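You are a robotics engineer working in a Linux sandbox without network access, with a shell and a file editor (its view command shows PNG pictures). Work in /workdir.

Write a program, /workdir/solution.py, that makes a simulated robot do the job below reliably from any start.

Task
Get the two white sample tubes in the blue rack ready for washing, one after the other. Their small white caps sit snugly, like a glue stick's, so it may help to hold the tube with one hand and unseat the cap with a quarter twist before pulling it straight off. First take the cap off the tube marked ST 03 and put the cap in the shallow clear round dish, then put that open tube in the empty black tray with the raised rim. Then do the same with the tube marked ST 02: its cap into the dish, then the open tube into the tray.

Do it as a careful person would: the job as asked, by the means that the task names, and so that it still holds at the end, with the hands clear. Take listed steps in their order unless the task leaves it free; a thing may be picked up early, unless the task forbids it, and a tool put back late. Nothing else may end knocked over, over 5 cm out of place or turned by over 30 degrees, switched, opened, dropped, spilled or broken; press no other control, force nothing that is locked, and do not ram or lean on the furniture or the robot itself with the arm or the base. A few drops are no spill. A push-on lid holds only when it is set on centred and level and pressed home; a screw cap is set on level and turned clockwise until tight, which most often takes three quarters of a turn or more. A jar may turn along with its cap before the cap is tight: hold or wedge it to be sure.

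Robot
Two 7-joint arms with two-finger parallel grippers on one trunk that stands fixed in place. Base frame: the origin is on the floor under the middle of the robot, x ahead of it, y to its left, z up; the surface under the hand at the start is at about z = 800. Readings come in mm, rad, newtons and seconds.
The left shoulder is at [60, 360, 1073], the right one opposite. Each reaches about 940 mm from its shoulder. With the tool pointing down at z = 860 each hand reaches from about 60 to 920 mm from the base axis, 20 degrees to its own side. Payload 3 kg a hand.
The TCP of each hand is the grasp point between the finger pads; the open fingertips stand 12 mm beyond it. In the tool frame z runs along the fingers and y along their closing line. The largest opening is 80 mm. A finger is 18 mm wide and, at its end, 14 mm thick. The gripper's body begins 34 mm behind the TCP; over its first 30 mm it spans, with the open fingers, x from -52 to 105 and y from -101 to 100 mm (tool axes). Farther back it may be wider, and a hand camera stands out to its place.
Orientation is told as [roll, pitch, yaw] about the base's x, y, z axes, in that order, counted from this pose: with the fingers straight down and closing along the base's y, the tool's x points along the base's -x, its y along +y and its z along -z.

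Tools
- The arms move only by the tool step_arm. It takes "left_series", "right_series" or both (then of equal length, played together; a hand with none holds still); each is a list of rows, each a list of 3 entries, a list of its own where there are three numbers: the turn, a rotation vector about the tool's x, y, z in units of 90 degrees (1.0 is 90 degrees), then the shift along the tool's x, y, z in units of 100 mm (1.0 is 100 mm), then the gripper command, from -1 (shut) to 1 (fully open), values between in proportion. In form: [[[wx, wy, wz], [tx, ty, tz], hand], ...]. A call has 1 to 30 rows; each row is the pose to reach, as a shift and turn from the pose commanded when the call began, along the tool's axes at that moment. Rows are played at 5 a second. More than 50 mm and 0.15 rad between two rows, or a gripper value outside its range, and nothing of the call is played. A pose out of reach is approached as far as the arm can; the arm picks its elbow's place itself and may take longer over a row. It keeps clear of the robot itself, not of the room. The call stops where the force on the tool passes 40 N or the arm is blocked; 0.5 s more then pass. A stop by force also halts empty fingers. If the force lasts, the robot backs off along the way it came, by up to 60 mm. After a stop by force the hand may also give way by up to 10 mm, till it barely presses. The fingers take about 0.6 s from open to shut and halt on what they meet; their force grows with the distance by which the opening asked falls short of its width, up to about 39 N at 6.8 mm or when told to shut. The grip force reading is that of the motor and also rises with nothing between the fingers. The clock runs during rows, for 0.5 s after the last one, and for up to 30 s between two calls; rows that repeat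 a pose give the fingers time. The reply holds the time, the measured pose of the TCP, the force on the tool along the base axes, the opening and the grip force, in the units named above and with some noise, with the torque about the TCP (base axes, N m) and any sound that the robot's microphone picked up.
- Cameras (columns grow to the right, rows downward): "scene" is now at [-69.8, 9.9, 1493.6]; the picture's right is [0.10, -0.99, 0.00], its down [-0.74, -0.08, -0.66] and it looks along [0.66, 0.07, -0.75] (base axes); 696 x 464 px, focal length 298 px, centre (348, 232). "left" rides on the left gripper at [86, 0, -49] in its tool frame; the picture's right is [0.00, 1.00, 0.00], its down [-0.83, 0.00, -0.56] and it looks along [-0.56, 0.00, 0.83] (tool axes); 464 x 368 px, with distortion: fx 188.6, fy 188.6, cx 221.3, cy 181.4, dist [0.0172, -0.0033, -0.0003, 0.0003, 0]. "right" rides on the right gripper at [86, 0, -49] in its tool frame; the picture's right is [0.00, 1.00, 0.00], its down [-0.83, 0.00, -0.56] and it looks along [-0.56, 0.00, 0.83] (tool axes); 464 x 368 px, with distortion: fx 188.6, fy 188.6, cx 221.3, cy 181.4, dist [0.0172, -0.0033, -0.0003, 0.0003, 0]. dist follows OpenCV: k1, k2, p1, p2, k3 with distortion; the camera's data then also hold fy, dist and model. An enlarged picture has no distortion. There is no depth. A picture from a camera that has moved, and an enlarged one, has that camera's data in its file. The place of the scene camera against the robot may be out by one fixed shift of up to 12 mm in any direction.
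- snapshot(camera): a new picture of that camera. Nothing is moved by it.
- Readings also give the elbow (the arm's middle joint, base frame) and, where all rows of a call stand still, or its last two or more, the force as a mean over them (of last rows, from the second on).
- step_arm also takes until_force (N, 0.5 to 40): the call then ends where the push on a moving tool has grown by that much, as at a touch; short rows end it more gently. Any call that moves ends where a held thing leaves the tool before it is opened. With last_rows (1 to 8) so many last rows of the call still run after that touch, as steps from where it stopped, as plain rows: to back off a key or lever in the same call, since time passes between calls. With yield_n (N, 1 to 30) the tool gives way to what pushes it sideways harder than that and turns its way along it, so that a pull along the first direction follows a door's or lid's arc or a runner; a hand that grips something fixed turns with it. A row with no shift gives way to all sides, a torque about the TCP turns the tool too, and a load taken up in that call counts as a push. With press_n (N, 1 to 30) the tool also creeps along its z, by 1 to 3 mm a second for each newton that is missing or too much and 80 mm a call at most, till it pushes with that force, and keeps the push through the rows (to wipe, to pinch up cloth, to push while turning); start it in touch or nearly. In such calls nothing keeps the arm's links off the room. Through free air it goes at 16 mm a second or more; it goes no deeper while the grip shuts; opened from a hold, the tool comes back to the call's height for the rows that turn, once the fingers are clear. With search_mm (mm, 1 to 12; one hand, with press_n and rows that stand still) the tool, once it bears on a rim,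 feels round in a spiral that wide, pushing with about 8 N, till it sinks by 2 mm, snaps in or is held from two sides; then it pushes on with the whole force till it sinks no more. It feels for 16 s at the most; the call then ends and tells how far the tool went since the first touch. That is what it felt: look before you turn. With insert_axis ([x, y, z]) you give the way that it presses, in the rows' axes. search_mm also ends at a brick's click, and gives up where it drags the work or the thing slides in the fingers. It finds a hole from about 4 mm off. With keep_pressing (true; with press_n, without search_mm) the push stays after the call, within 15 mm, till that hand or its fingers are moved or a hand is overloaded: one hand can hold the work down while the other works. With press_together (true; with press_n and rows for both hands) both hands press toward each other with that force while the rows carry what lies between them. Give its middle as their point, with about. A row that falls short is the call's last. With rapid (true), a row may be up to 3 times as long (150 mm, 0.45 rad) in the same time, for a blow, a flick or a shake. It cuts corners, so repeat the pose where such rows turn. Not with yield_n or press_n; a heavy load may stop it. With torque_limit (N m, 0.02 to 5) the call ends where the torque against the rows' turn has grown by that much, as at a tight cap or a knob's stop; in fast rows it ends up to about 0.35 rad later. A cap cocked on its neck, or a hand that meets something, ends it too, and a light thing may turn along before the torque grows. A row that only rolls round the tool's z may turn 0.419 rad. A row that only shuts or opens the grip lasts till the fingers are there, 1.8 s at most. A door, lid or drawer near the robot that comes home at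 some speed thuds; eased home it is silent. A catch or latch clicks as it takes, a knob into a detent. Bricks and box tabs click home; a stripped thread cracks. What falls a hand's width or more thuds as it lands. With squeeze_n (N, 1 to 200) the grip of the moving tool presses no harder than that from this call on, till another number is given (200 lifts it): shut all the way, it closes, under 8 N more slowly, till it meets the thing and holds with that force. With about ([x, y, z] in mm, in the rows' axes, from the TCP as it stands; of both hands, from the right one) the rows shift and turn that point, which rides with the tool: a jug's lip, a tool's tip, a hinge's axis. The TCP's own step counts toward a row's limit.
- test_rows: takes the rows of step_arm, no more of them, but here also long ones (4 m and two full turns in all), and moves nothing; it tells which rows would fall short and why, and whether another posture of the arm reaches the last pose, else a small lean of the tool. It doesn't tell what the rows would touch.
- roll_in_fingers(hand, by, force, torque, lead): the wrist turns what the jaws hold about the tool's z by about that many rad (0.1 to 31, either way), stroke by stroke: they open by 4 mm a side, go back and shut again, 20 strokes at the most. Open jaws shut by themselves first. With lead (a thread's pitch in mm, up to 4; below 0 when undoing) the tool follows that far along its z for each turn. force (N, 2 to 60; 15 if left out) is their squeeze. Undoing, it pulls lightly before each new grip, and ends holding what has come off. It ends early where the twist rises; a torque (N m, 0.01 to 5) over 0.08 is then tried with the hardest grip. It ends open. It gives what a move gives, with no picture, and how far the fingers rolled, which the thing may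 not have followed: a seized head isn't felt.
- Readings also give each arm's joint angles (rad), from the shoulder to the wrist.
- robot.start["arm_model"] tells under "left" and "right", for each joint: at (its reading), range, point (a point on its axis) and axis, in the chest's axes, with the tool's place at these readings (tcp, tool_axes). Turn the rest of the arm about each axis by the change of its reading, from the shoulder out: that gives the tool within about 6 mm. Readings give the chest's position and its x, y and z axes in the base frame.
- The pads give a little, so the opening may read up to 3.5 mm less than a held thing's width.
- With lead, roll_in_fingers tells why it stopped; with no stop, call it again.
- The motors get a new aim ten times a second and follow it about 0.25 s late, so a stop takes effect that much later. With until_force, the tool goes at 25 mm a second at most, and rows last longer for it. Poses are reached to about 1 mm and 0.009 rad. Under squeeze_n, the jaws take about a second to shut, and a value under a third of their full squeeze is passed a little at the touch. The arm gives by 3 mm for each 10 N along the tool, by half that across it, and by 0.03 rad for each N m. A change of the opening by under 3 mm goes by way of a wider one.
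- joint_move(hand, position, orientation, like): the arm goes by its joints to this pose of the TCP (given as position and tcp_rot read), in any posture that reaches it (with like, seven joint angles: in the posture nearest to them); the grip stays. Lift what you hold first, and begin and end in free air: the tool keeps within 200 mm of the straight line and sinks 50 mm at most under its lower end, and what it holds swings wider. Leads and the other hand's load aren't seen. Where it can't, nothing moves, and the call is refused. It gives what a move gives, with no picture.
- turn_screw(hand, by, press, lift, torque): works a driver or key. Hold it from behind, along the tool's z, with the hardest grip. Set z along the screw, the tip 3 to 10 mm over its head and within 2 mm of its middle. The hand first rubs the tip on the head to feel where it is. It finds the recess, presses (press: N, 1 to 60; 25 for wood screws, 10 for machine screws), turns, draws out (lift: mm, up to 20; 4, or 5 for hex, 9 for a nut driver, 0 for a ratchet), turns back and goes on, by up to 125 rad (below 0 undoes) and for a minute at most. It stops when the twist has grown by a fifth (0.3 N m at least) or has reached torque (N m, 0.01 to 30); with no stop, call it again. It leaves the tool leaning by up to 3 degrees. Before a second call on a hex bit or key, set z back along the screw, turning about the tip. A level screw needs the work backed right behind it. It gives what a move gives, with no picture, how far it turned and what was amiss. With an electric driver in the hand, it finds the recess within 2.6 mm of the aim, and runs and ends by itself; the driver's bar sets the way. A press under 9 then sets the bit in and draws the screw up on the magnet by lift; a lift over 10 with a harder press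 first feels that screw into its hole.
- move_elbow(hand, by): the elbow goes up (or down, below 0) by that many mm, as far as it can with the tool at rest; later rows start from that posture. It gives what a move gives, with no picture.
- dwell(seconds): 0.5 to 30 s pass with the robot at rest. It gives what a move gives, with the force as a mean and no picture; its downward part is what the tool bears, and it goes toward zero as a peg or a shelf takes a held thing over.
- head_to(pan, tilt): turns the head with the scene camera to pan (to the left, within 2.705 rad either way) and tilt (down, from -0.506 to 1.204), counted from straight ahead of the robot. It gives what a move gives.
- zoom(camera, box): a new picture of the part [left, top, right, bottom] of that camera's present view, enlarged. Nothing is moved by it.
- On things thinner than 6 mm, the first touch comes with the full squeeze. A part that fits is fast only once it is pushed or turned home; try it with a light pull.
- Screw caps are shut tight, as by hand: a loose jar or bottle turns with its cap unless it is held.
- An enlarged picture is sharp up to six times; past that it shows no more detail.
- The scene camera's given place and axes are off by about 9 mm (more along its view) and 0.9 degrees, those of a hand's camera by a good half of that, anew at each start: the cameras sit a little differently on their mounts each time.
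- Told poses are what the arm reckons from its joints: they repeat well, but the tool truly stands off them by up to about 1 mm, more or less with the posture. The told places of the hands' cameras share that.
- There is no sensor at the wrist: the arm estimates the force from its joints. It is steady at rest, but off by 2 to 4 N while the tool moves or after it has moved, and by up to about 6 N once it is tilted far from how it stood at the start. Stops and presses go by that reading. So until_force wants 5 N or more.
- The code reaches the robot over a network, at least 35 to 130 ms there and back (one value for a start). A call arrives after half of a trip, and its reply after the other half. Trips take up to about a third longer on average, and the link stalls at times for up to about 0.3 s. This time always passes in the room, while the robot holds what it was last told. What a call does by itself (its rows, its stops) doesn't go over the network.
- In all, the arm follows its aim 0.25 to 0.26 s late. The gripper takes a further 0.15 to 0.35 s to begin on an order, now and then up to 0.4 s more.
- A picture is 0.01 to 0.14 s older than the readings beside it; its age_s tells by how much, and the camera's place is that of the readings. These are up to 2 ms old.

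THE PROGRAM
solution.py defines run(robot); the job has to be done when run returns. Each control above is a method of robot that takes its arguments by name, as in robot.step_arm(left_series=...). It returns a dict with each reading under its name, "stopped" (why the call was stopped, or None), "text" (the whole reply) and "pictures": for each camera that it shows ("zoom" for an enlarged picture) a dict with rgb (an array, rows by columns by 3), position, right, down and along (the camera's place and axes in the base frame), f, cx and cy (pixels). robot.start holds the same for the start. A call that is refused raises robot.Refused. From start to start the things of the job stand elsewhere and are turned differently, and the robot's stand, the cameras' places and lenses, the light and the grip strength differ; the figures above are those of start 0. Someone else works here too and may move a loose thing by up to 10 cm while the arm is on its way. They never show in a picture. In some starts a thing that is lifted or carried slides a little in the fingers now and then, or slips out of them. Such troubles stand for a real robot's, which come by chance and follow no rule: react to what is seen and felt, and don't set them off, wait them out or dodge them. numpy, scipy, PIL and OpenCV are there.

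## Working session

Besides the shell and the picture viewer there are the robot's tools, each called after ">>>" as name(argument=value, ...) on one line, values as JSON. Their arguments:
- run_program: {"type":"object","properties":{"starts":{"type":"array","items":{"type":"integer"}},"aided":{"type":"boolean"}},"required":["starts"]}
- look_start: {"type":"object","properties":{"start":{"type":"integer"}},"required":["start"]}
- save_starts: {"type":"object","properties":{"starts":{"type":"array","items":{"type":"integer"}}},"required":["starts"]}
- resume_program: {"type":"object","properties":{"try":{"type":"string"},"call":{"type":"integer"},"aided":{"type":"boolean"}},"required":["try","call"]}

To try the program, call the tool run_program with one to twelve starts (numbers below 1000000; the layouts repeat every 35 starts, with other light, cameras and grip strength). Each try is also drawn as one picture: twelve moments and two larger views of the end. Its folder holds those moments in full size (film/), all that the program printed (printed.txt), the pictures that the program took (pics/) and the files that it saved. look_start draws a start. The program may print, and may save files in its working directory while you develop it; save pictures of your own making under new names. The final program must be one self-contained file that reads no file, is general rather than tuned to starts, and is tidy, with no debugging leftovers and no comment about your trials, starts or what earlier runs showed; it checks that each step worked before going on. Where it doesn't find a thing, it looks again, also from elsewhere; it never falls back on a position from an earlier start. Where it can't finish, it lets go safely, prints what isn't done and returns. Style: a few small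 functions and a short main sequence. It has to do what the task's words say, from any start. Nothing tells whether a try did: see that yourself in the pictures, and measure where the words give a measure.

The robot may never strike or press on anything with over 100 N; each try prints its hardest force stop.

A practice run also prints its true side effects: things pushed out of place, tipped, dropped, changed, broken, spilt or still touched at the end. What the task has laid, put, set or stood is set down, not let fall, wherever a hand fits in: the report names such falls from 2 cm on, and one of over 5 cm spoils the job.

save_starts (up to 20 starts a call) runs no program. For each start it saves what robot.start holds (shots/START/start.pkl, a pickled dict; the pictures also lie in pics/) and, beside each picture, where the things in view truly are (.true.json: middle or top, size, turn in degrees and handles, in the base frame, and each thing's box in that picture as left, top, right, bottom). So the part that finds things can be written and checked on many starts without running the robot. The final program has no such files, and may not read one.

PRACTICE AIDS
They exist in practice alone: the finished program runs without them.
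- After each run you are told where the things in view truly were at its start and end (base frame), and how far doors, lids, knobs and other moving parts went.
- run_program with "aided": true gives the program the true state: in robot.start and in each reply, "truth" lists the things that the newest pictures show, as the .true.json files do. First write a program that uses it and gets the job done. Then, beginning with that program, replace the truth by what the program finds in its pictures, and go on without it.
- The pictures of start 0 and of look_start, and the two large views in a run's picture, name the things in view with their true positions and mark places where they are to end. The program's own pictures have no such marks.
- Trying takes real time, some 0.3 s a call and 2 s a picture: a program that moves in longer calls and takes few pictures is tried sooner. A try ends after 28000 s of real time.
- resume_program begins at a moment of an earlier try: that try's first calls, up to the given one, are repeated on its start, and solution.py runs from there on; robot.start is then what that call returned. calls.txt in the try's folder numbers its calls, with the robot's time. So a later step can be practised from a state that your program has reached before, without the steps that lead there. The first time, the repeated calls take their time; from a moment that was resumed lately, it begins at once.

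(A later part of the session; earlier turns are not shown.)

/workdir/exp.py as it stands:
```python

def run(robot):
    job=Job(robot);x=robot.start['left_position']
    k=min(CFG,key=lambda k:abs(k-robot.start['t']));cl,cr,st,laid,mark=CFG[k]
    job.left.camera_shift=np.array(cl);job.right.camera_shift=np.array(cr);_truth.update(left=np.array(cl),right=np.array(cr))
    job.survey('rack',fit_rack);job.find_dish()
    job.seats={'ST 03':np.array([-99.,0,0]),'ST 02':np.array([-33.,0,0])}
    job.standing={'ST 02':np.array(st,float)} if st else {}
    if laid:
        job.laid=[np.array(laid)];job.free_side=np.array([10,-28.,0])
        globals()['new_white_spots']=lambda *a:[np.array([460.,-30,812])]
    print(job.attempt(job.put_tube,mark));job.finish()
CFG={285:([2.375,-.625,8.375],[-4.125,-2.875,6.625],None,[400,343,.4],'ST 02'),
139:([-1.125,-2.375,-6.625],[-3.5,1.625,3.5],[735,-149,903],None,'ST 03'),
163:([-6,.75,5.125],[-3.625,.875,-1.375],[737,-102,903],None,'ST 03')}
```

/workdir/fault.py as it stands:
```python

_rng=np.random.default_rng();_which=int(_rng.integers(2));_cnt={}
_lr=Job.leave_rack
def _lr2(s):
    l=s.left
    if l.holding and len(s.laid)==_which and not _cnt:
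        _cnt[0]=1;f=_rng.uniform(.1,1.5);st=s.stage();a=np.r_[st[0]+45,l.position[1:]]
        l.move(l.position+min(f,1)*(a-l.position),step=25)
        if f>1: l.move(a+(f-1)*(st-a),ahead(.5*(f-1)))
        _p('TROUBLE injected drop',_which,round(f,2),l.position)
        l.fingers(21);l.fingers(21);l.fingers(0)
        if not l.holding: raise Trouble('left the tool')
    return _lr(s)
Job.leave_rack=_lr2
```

>>> run_program(starts=[140,141,142,143,144,145,146,147,148,149,150,151], aided=true)

```text
start 140: the program ran to its end; ended at 319 s after 221 calls; force stops 0; side effects: none; picture: runs/051_start140/film.png
truly, at the start (base frame, mm): sample tube middle [684.0, -164.0, 903.0], turned -105.0 degrees; petri dish middle [529.0, -448.0, 807.0], turned 149.0 degrees; black tube tray top [469.0, 239.0, 802.0], turned 25.0 degrees; sample tube middle [684.0, -98.0, 903.0], turned -80.0 degrees; tube cap middle [684.0, -164.0, 995.0], turned -105.0 degrees; tube cap middle [684.0, -98.0, 995.0], turned -80.0 degrees; crust crumb middle [655.0, 259.0, 804.0], turned -71.0 degrees; crust crumb middle [669.0, 287.0, 804.0], turned -37.0 degrees; crust crumb middle [734.0, 298.0, 804.0], turned 28.0 degrees; crust crumb middle [704.0, 371.0, 804.0], turned 0.0 degrees; black tube tray middle [469.0, 239.0, 812.0], turned 25.0 degrees; grey rock core middle [695.0, -501.0, 809.0], turned -90.0 degrees; crust crumb middle [707.0, 415.0, 804.0], turned -38.0 degrees; blue tube rack middle [680.0, -65.0, 819.0], turned -90.0 degrees; tester power switch middle [886.0, -303.0, 891.0], turned to -0.0 degrees (shut 0.0, open 18.0); flat pebble middle [879.0, 340.0, 808.0], turned -107.0 degrees
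truly, at the end (base frame, mm): sample tube middle [434.0, 222.0, 817.0], turned 24.0 degrees; petri dish middle [529.0, -448.0, 807.0], turned 149.0 degrees; black tube tray top [469.0, 239.0, 802.0], turned 25.0 degrees; sample tube middle [500.0, 250.0, 817.0], turned 22.0 degrees; black tube tray middle [469.0, 239.0, 812.0], turned 25.0 degrees; tube cap middle [517.0, -445.0, 812.0], turned -136.0 degrees; tube cap middle [541.0, -447.0, 812.0], turned -94.0 degrees; crust crumb middle [669.0, 287.0, 804.0], turned -37.0 degrees; crust crumb middle [655.0, 259.0, 804.0], turned -71.0 degrees; crust crumb middle [704.0, 371.0, 804.0], turned 0.0 degrees; crust crumb middle [707.0, 415.0, 804.0], turned -38.0 degrees
truly, parts that move: tester power switch turns from 0 (shut) to 18 (open) degrees: -0 at the start, -0 to -0 on the way, -0 at the end; green test button slides from 0 (shut) to 4 (open) mm: -0 at the start, -0 to -0 on the way, -0 at the end; tester lid turns from 0 (shut) to 100 (open) degrees: -0 at the start, -0 to -0 on the way, -0 at the end; vent valve turns from 0 (shut) to 90 (open) degrees: 0 at the start, 0 to 0 on the way, 0 at the end; bench scale tare button slides from 0 (shut) to 2 (open) mm: -0 at the start, -0 to -0 on the way, -0 at the end

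start 141: the program ran to its end; ended at 351 s after 238 calls; force stops 1, the hardest at 40 N; side effects: none; picture: runs/051_start141/film.png
truly, at the start (base frame, mm): sample tube middle [734.0, -164.0, 903.0], turned -105.0 degrees; petri dish middle [629.0, -284.0, 807.0], turned 114.0 degrees; black tube tray top [509.0, 359.0, 802.0], turned -111.0 degrees; sample tube middle [734.0, -98.0, 903.0], turned -80.0 degrees; tube cap middle [734.0, -164.0, 995.0], turned -105.0 degrees; tube cap middle [734.0, -98.0, 995.0], turned -80.0 degrees; black tube tray middle [509.0, 359.0, 812.0], turned -111.0 degrees; grey rock core middle [745.0, -501.0, 809.0], turned -90.0 degrees; brown rock core middle [745.0, -541.0, 809.0], turned -90.0 degrees; white core tray middle [745.0, -540.0, 806.0], turned -90.0 degrees; tester power switch middle [936.0, -303.0, 891.0], turned to -0.0 degrees (shut 0.0, open 18.0); cream rock core middle [745.0, -581.0, 809.0], turned -90.0 degrees; blue tube rack middle [730.0, -65.0, 819.0], turned -90.0 degrees; green test button middle [938.0, -460.0, 890.0], slid to -0.0 (shut 0.0, open 4.0)
truly, at the end (base frame, mm): sample tube middle [520.0, 386.0, 817.0], turned 72.0 degrees; petri dish middle [629.0, -284.0, 807.0], turned 113.0 degrees; black tube tray top [509.0, 359.0, 802.0], turned -111.0 degrees; sample tube middle [494.0, 330.0, 817.0], turned 67.0 degrees; black tube tray middle [509.0, 359.0, 812.0], turned -111.0 degrees; tube cap middle [617.0, -288.0, 812.0], turned -134.0 degrees
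truly, parts that move: tester power switch turns from 0 (shut) to 18 (open) degrees: -0 at the start, -0 to -0 on the way, -0 at the end; green test button slides from 0 (shut) to 4 (open) mm: -0 at the start, -0 to -0 on the way, -0 at the end; tester lid turns from 0 (shut) to 100 (open) degrees: -0 at the start, -0 to -0 on the way, -0 at the end; vent valve turns from 0 (shut) to 90 (open) degrees: 0 at the start, 0 to 0 on the way, 0 at the end

start 142: the program ran to its end; ended at 341 s after 226 calls; force stops 1, the hardest at 40 N; side effects: none; picture: runs/051_start142/film.png
truly, at the start (base frame, mm): sample tube middle [734.0, -164.0, 903.0], turned -105.0 degrees; petri dish middle [498.0, -226.0, 807.0], turned 131.0 degrees; black tube tray top [530.0, 60.0, 802.0], turned 153.0 degrees; sample tube middle [734.0, -98.0, 903.0], turned -80.0 degrees; tube cap middle [734.0, -164.0, 995.0], turned -105.0 degrees; tube cap middle [734.0, -98.0, 995.0], turned -80.0 degrees; grey rock core middle [745.0, -501.0, 809.0], turned -90.0 degrees; brown rock core middle [745.0, -541.0, 809.0], turned -90.0 degrees; white core tray middle [745.0, -540.0, 806.0], turned -90.0 degrees
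truly, at the end (base frame, mm): sample tube middle [508.0, 72.0, 817.0], turned -27.0 degrees; petri dish middle [498.0, -226.0, 807.0], turned 131.0 degrees; black tube tray top [530.0, 60.0, 802.0], turned 153.0 degrees; sample tube middle [561.0, 45.0, 817.0], turned -29.0 degrees; tube cap middle [483.0, -227.0, 812.0], turned -135.0 degrees; tube cap middle [510.0, -226.0, 812.0], turned -92.0 degrees
truly, parts that move: tester power switch turns from 0 (shut) to 18 (open) degrees: -0 at the start, -0 to -0 on the way, -0 at the end; green test button slides from 0 (shut) to 4 (open) mm: -0 at the start, -0 to -0 on the way, -0 at the end; tester lid turns from 0 (shut) to 100 (open) degrees: -0 at the start, -0 to -0 on the way, -0 at the end

start 143: the program ran to its end; ended at 325 s after 221 calls; force stops 0; side effects: none; picture: runs/051_start143/film.png
truly, at the start (base frame, mm): sample tube middle [634.0, -164.0, 903.0], turned -105.0 degrees; petri dish middle [445.0, -443.0, 807.0], turned 46.0 degrees; black tube tray top [439.0, 408.0, 802.0], turned 161.0 degrees; sample tube middle [634.0, -98.0, 903.0], turned -80.0 degrees; tube cap middle [634.0, -164.0, 995.0], turned -105.0 degrees; tube cap middle [634.0, -98.0, 995.0], turned -80.0 degrees; crust crumb middle [619.0, 287.0, 804.0], turned -37.0 degrees; crust crumb middle [605.0, 259.0, 804.0], turned -71.0 degrees; crust crumb middle [684.0, 298.0, 804.0], turned 28.0 degrees; crust crumb middle [654.0, 371.0, 804.0], turned 0.0 degrees; crust crumb middle [657.0, 415.0, 804.0], turned -38.0 degrees; black tube tray middle [439.0, 408.0, 812.0], turned 161.0 degrees; flat pebble middle [829.0, 339.0, 808.0], turned -107.0 degrees; tester power switch middle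 [836.0, -303.0, 891.0], turned to -0.0 degrees (shut 0.0, open 18.0); pebble middle [889.0, 354.0, 809.0], turned -112.0 degrees; green test button middle [838.0, -460.0, 890.0], slid to -0.0 (shut 0.0, open 4.0)
truly, at the end (base frame, mm): sample tube middle [408.0, 421.0, 817.0], turned -19.0 degrees; petri dish middle [445.0, -443.0, 807.0], turned 46.0 degrees; black tube tray top [439.0, 408.0, 802.0], turned 161.0 degrees; sample tube middle [470.0, 397.0, 817.0], turned -19.0 degrees; black tube tray middle [439.0, 408.0, 812.0], turned 161.0 degrees; tube cap middle [462.0, -439.0, 812.0], turned -92.0 degrees; tube cap middle [437.0, -442.0, 812.0], turned -134.0 degrees; crust crumb middle [654.0, 371.0, 804.0], turned 0.0 degrees; crust crumb middle [619.0, 287.0, 804.0], turned -37.0 degrees; crust crumb middle [657.0, 415.0, 804.0], turned -38.0 degrees; crust crumb middle [605.0, 259.0, 804.0], turned -71.0 degrees; crust crumb middle [694.0, 454.0, 803.0], turned -38.0 degrees; crust crumb middle [684.0, 298.0, 804.0], turned 28.0 degrees; crust crumb middle [664.0, 262.0, 803.0], turned 82.0 degrees
truly, parts that move: tester power switch turns from 0 (shut) to 18 (open) degrees: -0 at the start, -0 to -0 on the way, -0 at the end; green test button slides from 0 (shut) to 4 (open) mm: -0 at the start, -0 to -0 on the way, -0 at the end; tester lid turns from 0 (shut) to 100 (open) degrees: -0 at the start, -0 to -0 on the way, -0 at the end; vent valve turns from 0 (shut) to 90 (open) degrees: 0 at the start, 0 to 0 on the way, 0 at the end

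start 144: the program ran to its end; ended at 318 s after 220 calls; force stops 0; side effects: none; picture: runs/051_start144/film.png
truly, at the start (base frame, mm): sample tube middle [634.0, -164.0, 903.0], turned -105.0 degrees; petri dish middle [363.0, -413.0, 807.0], turned -27.0 degrees; black tube tray top [391.0, 301.0, 802.0], turned 7.0 degrees; sample tube middle [634.0, -98.0, 903.0], turned -80.0 degrees; tube cap middle [634.0, -164.0, 995.0], turned -105.0 degrees; tube cap middle [634.0, -98.0, 995.0], turned -80.0 degrees; crust crumb middle [619.0, 287.0, 804.0], turned -37.0 degrees; crust crumb middle [684.0, 298.0, 804.0], turned 28.0 degrees
truly, at the end (base frame, mm): sample tube middle [361.0, 299.0, 817.0], turned 8.0 degrees; petri dish middle [364.0, -413.0, 807.0], turned -25.0 degrees; black tube tray top [391.0, 301.0, 802.0], turned 7.0 degrees; sample tube middle [424.0, 306.0, 817.0], turned 6.0 degrees; black tube tray middle [391.0, 301.0, 812.0], turned 7.0 degrees; tube cap middle [379.0, -410.0, 812.0], turned -90.0 degrees; crust crumb middle [654.0, 371.0, 804.0], turned 0.0 degrees; crust crumb middle [619.0, 287.0, 804.0], turned -37.0 degrees; crust crumb middle [657.0, 415.0, 804.0], turned -38.0 degrees; crust crumb middle [605.0, 259.0, 804.0], turned -71.0 degrees; tube cap middle [351.0, -409.0, 812.0], turned -136.0 degrees; crust crumb middle [694.0, 454.0, 803.0], turned -38.0 degrees; crust crumb middle [684.0, 298.0, 804.0], turned 28.0 degrees; crust crumb middle [664.0, 262.0, 803.0], turned 82.0 degrees
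truly, parts that move: tester power switch turns from 0 (shut) to 18 (open) degrees: -0 at the start, -0 to -0 on the way, -0 at the end; green test button slides from 0 (shut) to 4 (open) mm: -0 at the start, -0 to -0 on the way, -0 at the end; tester lid turns from 0 (shut) to 100 (open) degrees: -0 at the start, -0 to -0 on the way, -0 at the end; vent valve turns from 0 (shut) to 90 (open) degrees: 0 at the start, 0 to 0 on the way, 0 at the end

start 145: the program ran to its end; ended at 332 s after 224 calls; force stops 0; side effects: none; picture: runs/051_start145/film.png
truly, at the start (base frame, mm): sample tube middle [684.0, -214.0, 903.0], turned -105.0 degrees; petri dish middle [693.0, -343.0, 807.0], turned -116.0 degrees; black tube tray top [498.0, -14.0, 802.0], turned 9.0 degrees; sample tube middle [684.0, -148.0, 903.0], turned -80.0 degrees; tube cap middle [684.0, -214.0, 995.0], turned -105.0 degrees; tube cap middle [684.0, -148.0, 995.0], turned -80.0 degrees; crust crumb middle [669.0, 237.0, 804.0], turned -37.0 degrees; black tube tray middle [498.0, -14.0, 812.0], turned 9.0 degrees
truly, at the end (base frame, mm): sample tube middle [464.0, -19.0, 817.0], turned 8.0 degrees; petri dish middle [693.0, -343.0, 807.0], turned -117.0 degrees; black tube tray top [498.0, -14.0, 802.0], turned 9.0 degrees; sample tube middle [531.0, -4.0, 817.0], turned 8.0 degrees
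truly, parts that move: tester power switch turns from 0 (shut) to 18 (open) degrees: -0 at the start, -0 to -0 on the way, -0 at the end; green test button slides from 0 (shut) to 4 (open) mm: -0 at the start, -0 to -0 on the way, -0 at the end; tester lid turns from 0 (shut) to 100 (open) degrees: -0 at the start, -0 to -0 on the way, -0 at the end; vent valve turns from 0 (shut) to 90 (open) degrees: 0 at the start, 0 to 0 on the way, 0 at the end

start 146: the program ran to its end; ended at 323 s after 221 calls; force stops 0; side effects: none; picture: runs/051_start146/film.png
truly, at the start (base frame, mm): sample tube middle [684.0, -164.0, 903.0], turned -105.0 degrees; petri dish middle [698.0, -279.0, 807.0], turned 154.0 degrees; black tube tray top [528.0, 46.0, 802.0], turned -178.0 degrees; sample tube middle [684.0, -98.0, 903.0], turned -80.0 degrees; tube cap middle [684.0, -164.0, 995.0], turned -105.0 degrees; tube cap middle [684.0, -98.0, 995.0], turned -80.0 degrees; black tube tray middle [528.0, 46.0, 812.0], turned -178.0 degrees; blue tube rack middle [680.0, -65.0, 819.0], turned -90.0 degrees
truly, at the end (base frame, mm): sample tube middle [490.0, 46.0, 817.0], turned 5.0 degrees; petri dish middle [701.0, -280.0, 807.0], turned 150.0 degrees; black tube tray top [528.0, 46.0, 802.0], turned -178.0 degrees; sample tube middle [562.0, 49.0, 817.0], turned 1.0 degrees
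truly, parts that move: tester power switch turns from 0 (shut) to 18 (open) degrees: -0 at the start, -0 to -0 on the way, -0 at the end; green test button slides from 0 (shut) to 4 (open) mm: -0 at the start, -0 to -0 on the way, -0 at the end; tester lid turns from 0 (shut) to 100 (open) degrees: -0 at the start, -0 to -0 on the way, -0 at the end; vent valve turns from 0 (shut) to 90 (open) degrees: 0 at the start, 0 to 0 on the way, 0 at the end

start 147: the program ran to its end; ended at 329 s after 222 calls; force stops 0; side effects: none; picture: runs/051_start147/film.png
truly, at the start (base frame, mm): sample tube middle [684.0, -164.0, 903.0], turned -105.0 degrees; petri dish middle [458.0, -186.0, 807.0], turned 21.0 degrees; black tube tray top [485.0, 113.0, 802.0], turned 0.0 degrees; sample tube middle [684.0, -98.0, 903.0], turned -80.0 degrees; tube cap middle [684.0, -164.0, 995.0], turned -105.0 degrees; tube cap middle [684.0, -98.0, 995.0], turned -80.0 degrees; black tube tray middle [485.0, 113.0, 812.0], turned 0.0 degrees; crust crumb middle [669.0, 287.0, 804.0], turned -37.0 degrees; crust crumb middle [734.0, 298.0, 804.0], turned 28.0 degrees; tester power switch middle [886.0, -303.0, 891.0], turned to -0.0 degrees (shut 0.0, open 18.0)
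truly, at the end (base frame, mm): sample tube middle [453.0, 116.0, 817.0], turned -1.0 degrees; petri dish middle [458.0, -186.0, 807.0], turned 21.0 degrees; black tube tray top [485.0, 113.0, 802.0], turned 0.0 degrees; sample tube middle [521.0, 117.0, 817.0], turned -1.0 degrees; crust crumb middle [655.0, 259.0, 804.0], turned -71.0 degrees
truly, parts that move: tester power switch turns from 0 (shut) to 18 (open) degrees: -0 at the start, -0 to -0 on the way, -0 at the end; green test button slides from 0 (shut) to 4 (open) mm: -0 at the start, -0 to -0 on the way, -0 at the end; tester lid turns from 0 (shut) to 100 (open) degrees: -0 at the start, -0 to -0 on the way, -0 at the end

start 148: the program ran to its end; ended at 321 s after 222 calls; force stops 0; side effects: none; picture: runs/051_start148/film.png
truly, at the start (base frame, mm): sample tube middle [684.0, -164.0, 903.0], turned -105.0 degrees; petri dish middle [508.0, -202.0, 807.0], turned 52.0 degrees; black tube tray top [480.0, 293.0, 802.0], turned -153.0 degrees; sample tube middle [684.0, -98.0, 903.0], turned -80.0 degrees; tube cap middle [684.0, -164.0, 995.0], turned -105.0 degrees; tube cap middle [684.0, -98.0, 995.0], turned -80.0 degrees; crust crumb middle [669.0, 287.0, 804.0], turned -37.0 degrees; black tube tray middle [480.0, 293.0, 812.0], turned -153.0 degrees; blue tube rack middle [680.0, -65.0, 819.0], turned -90.0 degrees
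truly, at the end (base frame, mm): sample tube middle [450.0, 276.0, 817.0], turned 29.0 degrees; petri dish middle [508.0, -202.0, 807.0], turned 52.0 degrees; black tube tray top [480.0, 293.0, 802.0], turned -153.0 degrees; sample tube middle [514.0, 312.0, 817.0], turned 24.0 degrees; black tube tray middle [480.0, 293.0, 812.0], turned -153.0 degrees; crust crumb middle [669.0, 287.0, 804.0], turned -37.0 degrees; crust crumb middle [704.0, 371.0, 804.0], turned 0.0 degrees; crust crumb middle [707.0, 415.0, 804.0], turned -38.0 degrees
truly, parts that move: tester power switch turns from 0 (shut) to 18 (open) degrees: -0 at the start, -0 to -0 on the way, -0 at the end; green test button slides from 0 (shut) to 4 (open) mm: -0 at the start, -0 to -0 on the way, -0 at the end; tester lid turns from 0 (shut) to 100 (open) degrees: -0 at the start, -0 to -0 on the way, -0 at the end; vent valve turns from 0 (shut) to 90 (open) degrees: 0 at the start, 0 to 0 on the way, 0 at the end

start 149: the program ran to its end; ended at 318 s after 221 calls; force stops 0; side effects: none; picture: runs/051_start149/film.png
truly, at the start (base frame, mm): sample tube middle [634.0, -164.0, 903.0], turned -105.0 degrees; petri dish middle [599.0, -325.0, 807.0], turned 36.0 degrees; black tube tray top [418.0, 160.0, 802.0], turned -94.0 degrees; sample tube middle [634.0, -98.0, 903.0], turned -80.0 degrees; tube cap middle [634.0, -98.0, 995.0], turned -80.0 degrees; tube cap middle [634.0, -164.0, 995.0], turned -105.0 degrees; crust crumb middle [605.0, 259.0, 804.0], turned -71.0 degrees; blue tube rack middle [630.0, -65.0, 819.0], turned -90.0 degrees; crust crumb middle [619.0, 287.0, 804.0], turned -37.0 degrees; black tube tray middle [418.0, 160.0, 812.0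], turned -94.0 degrees; crust crumb middle [684.0, 298.0, 804.0], turned 28.0 degrees; tester power switch middle [836.0, -303.0, 891.0], turned to -0.0 degrees (shut 0.0, open 18.0); green test button middle [838.0, -460.0, 890.0], slid to -0.0 (shut 0.0, open 4.0); crust crumb middle [654.0, 371.0, 804.0], turned 0.0 degrees; vent valve middle [838.0, -530.0, 902.0], turned to 0.0 degrees (shut 0.0, open 90.0); grey rock core middle [645.0, -501.0, 809.0], turned -90.0 degrees
truly, at the end (base frame, mm): sample tube middle [423.0, 200.0, 817.0], turned -92.0 degrees; petri dish middle [603.0, -323.0, 807.0], turned 42.0 degrees; black tube tray top [418.0, 160.0, 802.0], turned -94.0 degrees; sample tube middle [417.0, 126.0, 817.0], turned -95.0 degrees; tube cap middle [593.0, -319.0, 813.0], turned -131.0 degrees; tube cap middle [622.0, -320.0, 813.0], turned -95.0 degrees; black tube tray middle [418.0, 160.0, 812.0], turned -94.0 degrees
truly, parts that move: tester power switch turns from 0 (shut) to 18 (open) degrees: -0 at the start, -0 to -0 on the way, -0 at the end; green test button slides from 0 (shut) to 4 (open) mm: -0 at the start, -0 to -0 on the way, -0 at the end; vent valve turns from 0 (shut) to 90 (open) degrees: 0 at the start, 0 to 0 on the way, 0 at the end; tester lid turns from 0 (shut) to 100 (open) degrees: -0 at the start, -0 to -0 on the way, -0 at the end

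start 150: the program ran to its end; ended at 343 s after 229 calls; force stops 0; side effects: none; picture: runs/051_start150/film.png
truly, at the start (base frame, mm): sample tube middle [684.0, -164.0, 903.0], turned -105.0 degrees; petri dish middle [532.0, -330.0, 807.0], turned -17.0 degrees; black tube tray top [479.0, 39.0, 802.0], turned -32.0 degrees; sample tube middle [684.0, -98.0, 903.0], turned -80.0 degrees; tube cap middle [684.0, -164.0, 995.0], turned -105.0 degrees; tube cap middle [684.0, -98.0, 995.0], turned -80.0 degrees; grey rock core middle [695.0, -501.0, 809.0], turned -90.0 degrees; black tube tray middle [479.0, 39.0, 812.0], turned -32.0 degrees
truly, at the end (base frame, mm): sample tube middle [453.0, 62.0, 817.0], turned -35.0 degrees; petri dish middle [532.0, -330.0, 807.0], turned -17.0 degrees; black tube tray top [479.0, 39.0, 802.0], turned -32.0 degrees; sample tube middle [510.0, 24.0, 817.0], turned -33.0 degrees; tube cap middle [519.0, -327.0, 812.0], turned -135.0 degrees; tube cap middle [545.0, -336.0, 815.0], turned 90.0 degrees
truly, parts that move: tester power switch turns from 0 (shut) to 18 (open) degrees: -0 at the start, -0 to -0 on the way, -0 at the end; green test button slides from 0 (shut) to 4 (open) mm: -0 at the start, -0 to -0 on the way, -0 at the end; tester lid turns from 0 (shut) to 100 (open) degrees: -0 at the start, -0 to -0 on the way, -0 at the end; vent valve turns from 0 (shut) to 90 (open) degrees: 0 at the start, 0 to 0 on the way, 0 at the end

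start 151: the program ran to its end; ended at 327 s after 220 calls; force stops 0; side effects: none; picture: runs/051_start151/film.png
truly, at the start (base frame, mm): sample tube middle [634.0, -164.0, 903.0], turned -105.0 degrees; petri dish middle [383.0, -350.0, 807.0], turned 143.0 degrees; black tube tray top [430.0, 315.0, 802.0], turned 88.0 degrees; sample tube middle [634.0, -98.0, 903.0], turned -80.0 degrees; tube cap middle [634.0, -164.0, 995.0], turned -105.0 degrees; tube cap middle [634.0, -98.0, 995.0], turned -80.0 degrees; black tube tray middle [430.0, 315.0, 812.0], turned 88.0 degrees; tester power switch middle [836.0, -303.0, 891.0], turned to -0.0 degrees (shut 0.0, open 18.0); grey rock core middle [645.0, -501.0, 809.0], turned -90.0 degrees; crust crumb middle [684.0, 298.0, 804.0], turned 28.0 degrees; green test button middle [838.0, -460.0, 890.0], slid to -0.0 (shut 0.0, open 4.0); brown rock core middle [645.0, -541.0, 809.0], turned -90.0 degrees; white core tray middle [645.0, -540.0, 806.0], turned -90.0 degrees; vent valve middle [838.0, -530.0, 902.0], turned to 0.0 degrees (shut 0.0, open 90.0); cream rock core middle [645.0, -581.0, 809.0], turned -90.0 degrees; blue tube rack middle [630.0, -65.0, 819.0], turned -90.0 degrees
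truly, at the end (base frame, mm): sample tube middle [431.0, 346.0, 817.0], turned -91.0 degrees; petri dish middle [385.0, -350.0, 807.0], turned 141.0 degrees; black tube tray top [430.0, 315.0, 802.0], turned 88.0 degrees; sample tube middle [430.0, 282.0, 817.0], turned -93.0 degrees; black tube tray middle [430.0, 315.0, 812.0], turned 88.0 degrees; tube cap middle [402.0, -349.0, 812.0], turned -94.0 degrees; tube cap middle [373.0, -346.0, 812.0], turned -136.0 degrees
truly, parts that move: tester power switch turns from 0 (shut) to 18 (open) degrees: -0 at the start, -0 to -0 on the way, -0 at the end; green test button slides from 0 (shut) to 4 (open) mm: -0 at the start, -0 to -0 on the way, -0 at the end; vent valve turns from 0 (shut) to 90 (open) degrees: 0 at the start, 0 to 0 on the way, 0 at the end; tester lid turns from 0 (shut) to 100 (open) degrees: -0 at the start, -0 to -0 on the way, -0 at the end
```

```bash
cd /workdir; python3 sm.py 051
```

```text
== 051_start140 g 26.6  tubes [-39, -1]z817 [33, -3]z817 caps r12z812t0 r12z812t0 moved rack2 dish0 tray0  
== 051_start141 g 24.8  tubes [-29, 1]z817 [32, -4]z817 caps r13z812t0 r13z812t0 moved rack5 dish0 tray0 dwells 2 
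      #78 102.5 right uncap/twist_off  [730.5, -166.7, 1017.8] F [3.3, -2.0, -9.4] w 22.2 24.0  STOP  3 (right hand): the force on the tool passed its limit at 40 N (the readin
== 051_start142 g 28.5  tubes [25, -1]z817 [-34, -1]z817 caps r15z812t0 r12z812t0 moved rack1 dish0 tray0  
      #76 104.7 right uncap/twist_off  [732.9, -163.4, 1024.3] F [-0.6, 0.3, 0.3] w 21.6 28.6  STOP  3 (right hand): the force on the tool passed its limit at 40 N (the reading
== 051_start143 g 38.3  tubes [34, -2]z817 [-33, 0]z817 caps r17z812t0 r8z812t0 moved rack2 dish0 tray0  
== 051_start144 g 35.3  tubes [-30, 2]z817 [33, 1]z817 caps r15z812t0 r14z812t0 moved rack2 dish1 tray0  
== 051_start145 g 23.0  tubes [-34, 0]z817 [34, 5]z817 caps r13z813t0 r12z815t90 moved rack2 dish0 tray0  
== 051_start146 g 33.4  tubes [38, -1]z817 [-34, -2]z817 caps r14z813t0 r9z813t0 moved rack4 dish3 tray0  
== 051_start147 g 27.1  tubes [-32, 3]z817 [36, 4]z817 caps r19z812t0 r10z812t0 moved rack5 dish0 tray0  
== 051_start148 g 42.7  tubes [34, 2]z817 [-39, -1]z817 caps r11z812t0 r13z812t0 moved rack4 dish0 tray0  
== 051_start149 g 30.2  tubes [-40, 2]z817 [34, 1]z817 caps r11z813t0 r19z813t0 moved rack7 dish4 tray0  
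== 051_start150 g 23.4  tubes [-34, 6]z817 [34, 4]z817 caps r13z812t0 r14z815t90 moved rack6 dish0 tray0  
== 051_start151 g 35.3  tubes [31, 0]z817 [-33, -1]z817 caps r17z812t0 r13z812t0 moved rack4 dish2 tray0  
```

```bash
cd /workdir && cat main.py exp.py dev.py > solution.py
```

```text
(no output)
```

>>> resume_program(try="045_start128", call=158, aided=true)

```text
start 128: the program ran to its end; ended at 329 s after 111 calls; force stops 0; side effects: none; picture: runs/052_start128/film.png
truly, at the start (base frame, mm): sample tube middle [734.0, -164.0, 903.0], turned -105.0 degrees; petri dish middle [478.0, -237.0, 807.0], turned -120.0 degrees; black tube tray top [522.0, 254.0, 802.0], turned -133.0 degrees; sample tube middle [734.0, -98.0, 903.0], turned -80.0 degrees; tube cap middle [734.0, -164.0, 995.0], turned -105.0 degrees; tube cap middle [734.0, -98.0, 995.0], turned -80.0 degrees; black tube tray middle [522.0, 254.0, 812.0], turned -133.0 degrees
truly, at the end (base frame, mm): sample tube middle [548.0, 284.0, 817.0], turned 57.0 degrees; petri dish middle [478.0, -237.0, 807.0], turned -120.0 degrees; black tube tray top [522.0, 255.0, 802.0], turned -133.0 degrees; sample tube middle [737.0, -102.0, 903.0], turned -80.0 degrees; black tube tray middle [522.0, 255.0, 812.0], turned -133.0 degrees; tube cap middle [464.0, -233.0, 812.0], turned -136.0 degrees
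truly, parts that move: tester power switch turns from 0 (shut) to 18 (open) degrees: -0 at the start, -0 to -0 on the way, -0 at the end; green test button slides from 0 (shut) to 4 (open) mm: -0 at the start, -0 to -0 on the way, -0 at the end; vent valve turns from 0 (shut) to 90 (open) degrees: 0 at the start, 0 to 0 on the way, 0 at the end; tester lid turns from 0 (shut) to 100 (open) degrees: -0 at the start, -0 to -0 on the way, -0 at the end
None
```

```bash
cd /workdir && grep "fit_standing\|TROUBLE\|STOP" runs/052_start128/log.txt | cut -c1-150 | head -14; cat main.py dev.py fault.py > solution.py
```

```text
   FIT fit_standing [615.5, -86.25, 899.0] -0.13
   FIT fit_standing [767.75, -206.75, 904.25] -0.09
   FIT fit_standing [752.25, -177.25, 907.0] -0.16
   FIT fit_standing [752.25, -177.25, 907.75] -0.13
```

>>> run_program(starts=[152,153,154,155,156,157,158,159,160,161], aided=true)

```text
start 152: the program ran to its end; ended at 430 s after 280 calls; force stops 0; side effects: none; picture: runs/053_start152/film.png
truly, at the start (base frame, mm): sample tube middle [634.0, -164.0, 903.0], turned -105.0 degrees; petri dish middle [507.0, -497.0, 807.0], turned -37.0 degrees; black tube tray top [418.0, 238.0, 802.0], turned 97.0 degrees; sample tube middle [634.0, -98.0, 903.0], turned -80.0 degrees; tube cap middle [634.0, -164.0, 995.0], turned -105.0 degrees; tube cap middle [634.0, -98.0, 995.0], turned -80.0 degrees
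truly, at the end (base frame, mm): sample tube middle [415.0, 274.0, 817.0], turned -79.0 degrees; petri dish middle [506.0, -496.0, 807.0], turned -38.0 degrees; black tube tray top [418.0, 238.0, 802.0], turned 97.0 degrees; sample tube middle [431.0, 204.0, 817.0], turned 89.0 degrees; black tube tray middle [418.0, 238.0, 812.0], turned 97.0 degrees; tube cap middle [493.0, -492.0, 812.0], turned -135.0 degrees; tube cap middle [522.0, -493.0, 812.0], turned -91.0 degrees
truly, parts that move: tester power switch turns from 0 (shut) to 18 (open) degrees: -0 at the start, -0 to -0 on the way, -0 at the end; green test button slides from 0 (shut) to 4 (open) mm: -0 at the start, -0 to -0 on the way, -0 at the end; tester lid turns from 0 (shut) to 100 (open) degrees: -0 at the start, -0 to -0 on the way, -0 at the end; vent valve turns from 0 (shut) to 90 (open) degrees: 0 at the start, 0 to 0 on the way, 0 at the end; bench scale tare button slides from 0 (shut) to 2 (open) mm: -0 at the start, -0 to -0 on the way, -0 at the end

start 153: the program ran to its end; ended at 368 s after 257 calls; force stops 0; side effects: none; picture: runs/053_start153/film.png
truly, at the start (base frame, mm): sample tube middle [684.0, -114.0, 903.0], turned -105.0 degrees; petri dish middle [512.0, -37.0, 807.0], turned -63.0 degrees; black tube tray top [472.0, 215.0, 802.0], turned 53.0 degrees; sample tube middle [684.0, -48.0, 903.0], turned -80.0 degrees; tube cap middle [684.0, -114.0, 995.0], turned -105.0 degrees; tube cap middle [684.0, -48.0, 995.0], turned -80.0 degrees; black tube tray middle [472.0, 215.0, 812.0], turned 53.0 degrees; grey rock core middle [695.0, -451.0, 809.0], turned -90.0 degrees; brown rock core middle [695.0, -491.0, 809.0], turned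 -90.0 degrees; tester power switch middle [886.0, -253.0, 891.0], turned to -0.0 degrees (shut 0.0, open 18.0); white core tray middle [695.0, -490.0, 806.0], turned -90.0 degrees; green test button middle [888.0, -410.0, 890.0], slid to -0.0 (shut 0.0, open 4.0); cream rock core middle [695.0, -531.0, 809.0], turned -90.0 degrees
truly, at the end (base frame, mm): sample tube middle [494.0, 242.0, 817.0], turned 53.0 degrees; petri dish middle [512.0, -37.0, 807.0], turned -63.0 degrees; black tube tray top [472.0, 215.0, 802.0], turned 53.0 degrees; sample tube middle [456.0, 191.0, 817.0], turned 52.0 degrees; black tube tray middle [472.0, 215.0, 812.0], turned 53.0 degrees; crust crumb middle [669.0, 337.0, 804.0], turned -37.0 degrees; crust crumb middle [704.0, 421.0, 804.0], turned 0.0 degrees; crust crumb middle [707.0, 465.0, 804.0], turned -38.0 degrees
truly, parts that move: tester power switch turns from 0 (shut) to 18 (open) degrees: -0 at the start, -0 to -0 on the way, -0 at the end; green test button slides from 0 (shut) to 4 (open) mm: -0 at the start, -0 to -0 on the way, -0 at the end; tester lid turns from 0 (shut) to 100 (open) degrees: -0 at the start, -0 to -0 on the way, -0 at the end; vent valve turns from 0 (shut) to 90 (open) degrees: 0 at the start, 0 to 0 on the way, 0 at the end

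start 154: the program ran to its end; ended at 340 s after 227 calls; force stops 0; side effects: none; picture: runs/053_start154/film.png
truly, at the start (base frame, mm): sample tube middle [634.0, -114.0, 903.0], turned -105.0 degrees; petri dish middle [696.0, -238.0, 807.0], turned -161.0 degrees; black tube tray top [423.0, 411.0, 802.0], turned 99.0 degrees; sample tube middle [634.0, -48.0, 903.0], turned -80.0 degrees; tube cap middle [634.0, -114.0, 995.0], turned -105.0 degrees; tube cap middle [634.0, -48.0, 995.0], turned -80.0 degrees; tester power switch middle [836.0, -253.0, 891.0], turned to -0.0 degrees (shut 0.0, open 18.0); blue tube rack middle [630.0, -15.0, 819.0], turned -90.0 degrees; green test button middle [838.0, -410.0, 890.0], slid to -0.0 (shut 0.0, open 4.0); grey rock core middle [645.0, -451.0, 809.0], turned -90.0 degrees; tester lid middle [950.0, -370.0, 945.0], turned to -0.0 degrees (shut 0.0, open 100.0); vent valve middle [838.0, -480.0, 902.0], turned to 0.0 degrees (shut 0.0, open 90.0); black tube tray middle [423.0, 411.0, 812.0], turned 99.0 degrees
truly, at the end (base frame, mm): sample tube middle [416.0, 452.0, 817.0], turned -81.0 degrees; petri dish middle [696.0, -238.0, 807.0], turned -161.0 degrees; black tube tray top [423.0, 411.0, 802.0], turned 99.0 degrees; sample tube middle [634.0, -50.0, 903.0], turned -73.0 degrees; black tube tray middle [423.0, 411.0, 812.0], turned 99.0 degrees; tube cap middle [479.0, -390.0, 808.0], turned -91.0 degrees; grey rock core middle [645.0, -451.0, 809.0], turned -90.0 degrees
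truly, parts that move: tester power switch turns from 0 (shut) to 18 (open) degrees: -0 at the start, -0 to -0 on the way, -0 at the end; green test button slides from 0 (shut) to 4 (open) mm: -0 at the start, -0 to -0 on the way, -0 at the end; tester lid turns from 0 (shut) to 100 (open) degrees: -0 at the start, -0 to -0 on the way, -0 at the end; vent valve turns from 0 (shut) to 90 (open) degrees: 0 at the start, 0 to 0 on the way, 0 at the end
Stopped: the right hand met something on its way down. Not done: put the cap of ST 02 in the dish; put ST 02 in the tray

start 155: the program ran to its end; ended at 487 s after 300 calls; force stops 0; side effects: none; picture: runs/053_start155/film.png
truly, at the start (base frame, mm): sample tube middle [734.0, -164.0, 903.0], turned -105.0 degrees; petri dish middle [583.0, -291.0, 807.0], turned 21.0 degrees; black tube tray top [510.0, 249.0, 802.0], turned 40.0 degrees; sample tube middle [734.0, -98.0, 903.0], turned -80.0 degrees; tube cap middle [734.0, -164.0, 995.0], turned -105.0 degrees; tube cap middle [734.0, -98.0, 995.0], turned -80.0 degrees; black tube tray middle [510.0, 249.0, 812.0], turned 40.0 degrees; grey rock core middle [745.0, -501.0, 809.0], turned -90.0 degrees
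truly, at the end (base frame, mm): sample tube middle [538.0, 271.0, 817.0], turned -140.0 degrees; petri dish middle [584.0, -290.0, 807.0], turned 22.0 degrees; black tube tray top [510.0, 249.0, 802.0], turned 40.0 degrees; sample tube middle [490.0, 227.0, 817.0], turned 36.0 degrees; black tube tray middle [510.0, 249.0, 812.0], turned 40.0 degrees; tube cap middle [575.0, -287.0, 812.0], turned -134.0 degrees; tube cap middle [601.0, -288.0, 812.0], turned -92.0 degrees
truly, parts that move: tester power switch turns from 0 (shut) to 18 (open) degrees: -0 at the start, -0 to -0 on the way, -0 at the end; green test button slides from 0 (shut) to 4 (open) mm: -0 at the start, -0 to -0 on the way, -0 at the end; tester lid turns from 0 (shut) to 100 (open) degrees: -0 at the start, -0 to -0 on the way, -0 at the end; vent valve turns from 0 (shut) to 90 (open) degrees: 0 at the start, 0 to 0 on the way, 0 at the end

start 156: the program ran to its end; ended at 384 s after 249 calls; force stops 0; side effects: tube tray was pushed out of place; picture: runs/053_start156/film.png
truly, at the start (base frame, mm): sample tube middle [684.0, -164.0, 903.0], turned -105.0 degrees; petri dish middle [729.0, -335.0, 807.0], turned -176.0 degrees; black tube tray top [459.0, 148.0, 802.0], turned 79.0 degrees; sample tube middle [684.0, -98.0, 903.0], turned -80.0 degrees; tube cap middle [684.0, -164.0, 995.0], turned -105.0 degrees; tube cap middle [684.0, -98.0, 995.0], turned -80.0 degrees; crust crumb middle [734.0, 298.0, 804.0], turned 28.0 degrees; black tube tray middle [459.0, 148.0, 812.0], turned 79.0 degrees; tester power switch middle [886.0, -303.0, 891.0], turned to -0.0 degrees (shut 0.0, open 18.0)
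truly, at the end (base frame, mm): sample tube middle [467.0, 387.0, 814.0], turned -169.0 degrees; petri dish middle [729.0, -336.0, 807.0], turned -176.0 degrees; black tube tray top [569.0, 346.0, 807.0], turned -174.0 degrees; sample tube middle [685.0, -100.0, 903.0], turned -80.0 degrees; black tube tray middle [569.0, 346.0, 817.0], turned -174.0 degrees; tube cap middle [685.0, -100.0, 995.0], turned -80.0 degrees; crust crumb middle [669.0, 287.0, 804.0], turned -37.0 degrees; crust crumb middle [656.0, 259.0, 804.0], turned -71.0 degrees; crust crumb middle [707.0, 415.0, 804.0], turned -38.0 degrees
truly, parts that move: tester power switch turns from 0 (shut) to 18 (open) degrees: -0 at the start, -0 to -0 on the way, -0 at the end; green test button slides from 0 (shut) to 4 (open) mm: -0 at the start, -0 to -0 on the way, -0 at the end; tester lid turns from 0 (shut) to 100 (open) degrees: -0 at the start, -0 to -0 on the way, -0 at the end; vent valve turns from 0 (shut) to 90 (open) degrees: 0 at the start, 0 to 0 on the way, 0 at the end
Stopped: the tray is not found. Not done: put ST 03 in the tray; take the cap off ST 02; put the cap of ST 02 in the dish; put ST 02 in the tray

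start 157: the program ran to its end; ended at 427 s after 287 calls; force stops 0; side effects: none; picture: runs/053_start157/film.png
truly, at the start (base frame, mm): sample tube middle [634.0, -114.0, 903.0], turned -105.0 degrees; petri dish middle [474.0, 26.0, 807.0], turned -136.0 degrees; black tube tray top [410.0, 315.0, 802.0], turned -68.0 degrees; sample tube middle [634.0, -48.0, 903.0], turned -80.0 degrees; tube cap middle [634.0, -114.0, 995.0], turned -105.0 degrees; tube cap middle [634.0, -48.0, 995.0], turned -80.0 degrees; tester power switch middle [836.0, -253.0, 891.0], turned to -0.0 degrees (shut 0.0, open 18.0); blue tube rack middle [630.0, -15.0, 819.0], turned -90.0 degrees; green test button middle [838.0, -410.0, 890.0], slid to -0.0 (shut 0.0, open 4.0)
truly, at the end (base frame, mm): sample tube middle [403.0, 355.0, 817.0], turned -69.0 degrees; petri dish middle [474.0, 30.0, 807.0], turned -134.0 degrees; black tube tray top [418.0, 319.0, 802.0], turned -70.0 degrees; sample tube middle [480.0, 392.0, 831.0], turned 24.0 degrees; black tube tray middle [418.0, 319.0, 812.0], turned -70.0 degrees; grey rock core middle [645.0, -451.0, 809.0], turned -90.0 degrees
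truly, parts that move: tester power switch turns from 0 (shut) to 18 (open) degrees: -0 at the start, -0 to -0 on the way, -0 at the end; green test button slides from 0 (shut) to 4 (open) mm: -0 at the start, -0 to -0 on the way, -0 at the end; tester lid turns from 0 (shut) to 100 (open) degrees: -0 at the start, -0 to -0 on the way, -0 at the end
Stopped: the left hand does not reach its place. Not done: put ST 02 in the tray

start 158: the program ran to its end; ended at 366 s after 257 calls; force stops 0; side effects: none; picture: runs/053_start158/film.png
truly, at the start (base frame, mm): sample tube middle [734.0, -114.0, 903.0], turned -105.0 degrees; petri dish middle [471.0, -368.0, 807.0], turned 12.0 degrees; black tube tray top [508.0, 372.0, 802.0], turned -102.0 degrees; sample tube middle [734.0, -48.0, 903.0], turned -80.0 degrees; tube cap middle [734.0, -114.0, 995.0], turned -105.0 degrees; tube cap middle [734.0, -48.0, 995.0], turned -80.0 degrees; grey rock core middle [745.0, -451.0, 809.0], turned -90.0 degrees; brown rock core middle [745.0, -491.0, 809.0], turned -90.0 degrees; white core tray middle [745.0, -490.0, 806.0], turned -90.0 degrees; black tube tray middle [508.0, 372.0, 812.0], turned -102.0 degrees
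truly, at the end (base frame, mm): sample tube middle [516.0, 406.0, 817.0], turned 80.0 degrees; petri dish middle [471.0, -369.0, 807.0], turned 12.0 degrees; black tube tray top [508.0, 372.0, 802.0], turned -102.0 degrees; sample tube middle [502.0, 342.0, 817.0], turned 77.0 degrees; black tube tray middle [508.0, 372.0, 812.0], turned -102.0 degrees; tube cap middle [482.0, -365.0, 812.0], turned -91.0 degrees; tube cap middle [456.0, -367.0, 812.0], turned -140.0 degrees
truly, parts that move: tester power switch turns from 0 (shut) to 18 (open) degrees: -0 at the start, -0 to -0 on the way, -0 at the end; green test button slides from 0 (shut) to 4 (open) mm: -0 at the start, -0 to -0 on the way, -0 at the end; tester lid turns from 0 (shut) to 100 (open) degrees: -0 at the start, -0 to -0 on the way, -0 at the end; vent valve turns from 0 (shut) to 90 (open) degrees: 0 at the start, 0 to 0 on the way, 0 at the end

start 159: the program ran to its end; ended at 412 s after 274 calls; force stops 0; side effects: none; picture: runs/053_start159/film.png
truly, at the start (base frame, mm): sample tube middle [734.0, -214.0, 903.0], turned -105.0 degrees; petri dish middle [578.0, -338.0, 807.0], turned 16.0 degrees; black tube tray top [536.0, 74.0, 802.0], turned 11.0 degrees; sample tube middle [734.0, -148.0, 903.0], turned -80.0 degrees; tube cap middle [734.0, -148.0, 995.0], turned -80.0 degrees; tube cap middle [734.0, -214.0, 995.0], turned -105.0 degrees; black tube tray middle [536.0, 74.0, 812.0], turned 11.0 degrees
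truly, at the end (base frame, mm): sample tube middle [504.0, 70.0, 817.0], turned -178.0 degrees; petri dish middle [579.0, -340.0, 807.0], turned 15.0 degrees; black tube tray top [536.0, 74.0, 802.0], turned 11.0 degrees; sample tube middle [569.0, 83.0, 817.0], turned 10.0 degrees; tube cap middle [574.0, -337.0, 812.0], turned -135.0 degrees; tube cap middle [596.0, -339.0, 812.0], turned -89.0 degrees
truly, parts that move: tester power switch turns from 0 (shut) to 18 (open) degrees: -0 at the start, -0 to -0 on the way, -0 at the end; green test button slides from 0 (shut) to 4 (open) mm: -0 at the start, -0 to -0 on the way, -0 at the end; tester lid turns from 0 (shut) to 100 (open) degrees: -0 at the start, -0 to -0 on the way, -0 at the end; vent valve turns from 0 (shut) to 90 (open) degrees: 0 at the start, 0 to 0 on the way, 0 at the end

start 160: the program ran to its end; ended at 426 s after 283 calls; force stops 0; side effects: none; picture: runs/053_start160/film.png
truly, at the start (base frame, mm): sample tube middle [684.0, -164.0, 903.0], turned -105.0 degrees; petri dish middle [416.0, -423.0, 807.0], turned 41.0 degrees; black tube tray top [477.0, 319.0, 802.0], turned -5.0 degrees; sample tube middle [684.0, -98.0, 903.0], turned -80.0 degrees; tube cap middle [684.0, -164.0, 995.0], turned -105.0 degrees; tube cap middle [684.0, -98.0, 995.0], turned -80.0 degrees; black tube tray middle [477.0, 319.0, 812.0], turned -5.0 degrees; tester power switch middle [886.0, -303.0, 891.0], turned to -0.0 degrees (shut 0.0, open 18.0); grey rock core middle [695.0, -501.0, 809.0], turned -90.0 degrees; crust crumb middle [734.0, 298.0, 804.0], turned 28.0 degrees; blue tube rack middle [680.0, -65.0, 819.0], turned -90.0 degrees; brown rock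 core middle [695.0, -541.0, 809.0], turned -90.0 degrees; white core tray middle [695.0, -540.0, 806.0], turned -90.0 degrees; green test button middle [888.0, -460.0, 890.0], slid to -0.0 (shut 0.0, open 4.0)
truly, at the end (base frame, mm): sample tube middle [443.0, 321.0, 817.0], turned 5.0 degrees; petri dish middle [416.0, -423.0, 807.0], turned 42.0 degrees; black tube tray top [477.0, 319.0, 802.0], turned -5.0 degrees; sample tube middle [511.0, 317.0, 817.0], turned -6.0 degrees; black tube tray middle [477.0, 319.0, 812.0], turned -5.0 degrees; tube cap middle [431.0, -420.0, 812.0], turned -93.0 degrees; tube cap middle [404.0, -419.0, 812.0], turned -135.0 degrees; crust crumb middle [669.0, 287.0, 804.0], turned -37.0 degrees; crust crumb middle [655.0, 259.0, 804.0], turned -71.0 degrees; crust crumb middle [704.0, 371.0, 804.0], turned 0.0 degrees; crust crumb middle [707.0, 415.0, 804.0], turned -38.0 degrees
truly, parts that move: tester power switch turns from 0 (shut) to 18 (open) degrees: -0 at the start, -0 to -0 on the way, -0 at the end; green test button slides from 0 (shut) to 4 (open) mm: -0 at the start, -0 to -0 on the way, -0 at the end; tester lid turns from 0 (shut) to 100 (open) degrees: -0 at the start, -0 to -0 on the way, -0 at the end; vent valve turns from 0 (shut) to 90 (open) degrees: 0 at the start, 0 to 0 on the way, 0 at the end

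start 161: the program ran to its end; ended at 313 s after 208 calls; force stops 0; side effects: tube tray was pushed out of place; tube was dropped, not set down; picture: runs/053_start161/film.png
truly, at the start (base frame, mm): sample tube middle [684.0, -164.0, 903.0], turned -105.0 degrees; petri dish middle [434.0, -248.0, 807.0], turned -24.0 degrees; black tube tray top [451.0, 35.0, 802.0], turned 21.0 degrees; sample tube middle [684.0, -98.0, 903.0], turned -80.0 degrees; tube cap middle [684.0, -164.0, 995.0], turned -105.0 degrees; tube cap middle [684.0, -98.0, 995.0], turned -80.0 degrees; black tube tray middle [451.0, 35.0, 812.0], turned 21.0 degrees; blue tube rack middle [680.0, -65.0, 819.0], turned -90.0 degrees; crust crumb middle [669.0, 287.0, 804.0], turned -37.0 degrees
truly, at the end (base frame, mm): sample tube middle [463.0, 392.0, 830.0], turned 43.0 degrees; petri dish middle [434.0, -248.0, 807.0], turned -24.0 degrees; black tube tray top [394.0, 475.0, 802.0], turned 3.0 degrees; sample tube middle [686.0, -100.0, 903.0], turned -80.0 degrees; black tube tray middle [394.0, 475.0, 812.0], turned 3.0 degrees; tube cap middle [686.0, -100.0, 995.0], turned -80.0 degrees; tube cap middle [422.0, -247.0, 812.0], turned -135.0 degrees
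truly, parts that move: tester power switch turns from 0 (shut) to 18 (open) degrees: -0 at the start, -0 to -0 on the way, -0 at the end; green test button slides from 0 (shut) to 4 (open) mm: -0 at the start, -0 to -0 on the way, -0 at the end; tester lid turns from 0 (shut) to 100 (open) degrees: -0 at the start, -0 to -0 on the way, -0 at the end
Stopped: the tray is not found. Not done: put ST 03 in the tray; take the cap off ST 02; put the cap of ST 02 in the dish; put ST 02 in the tray
```

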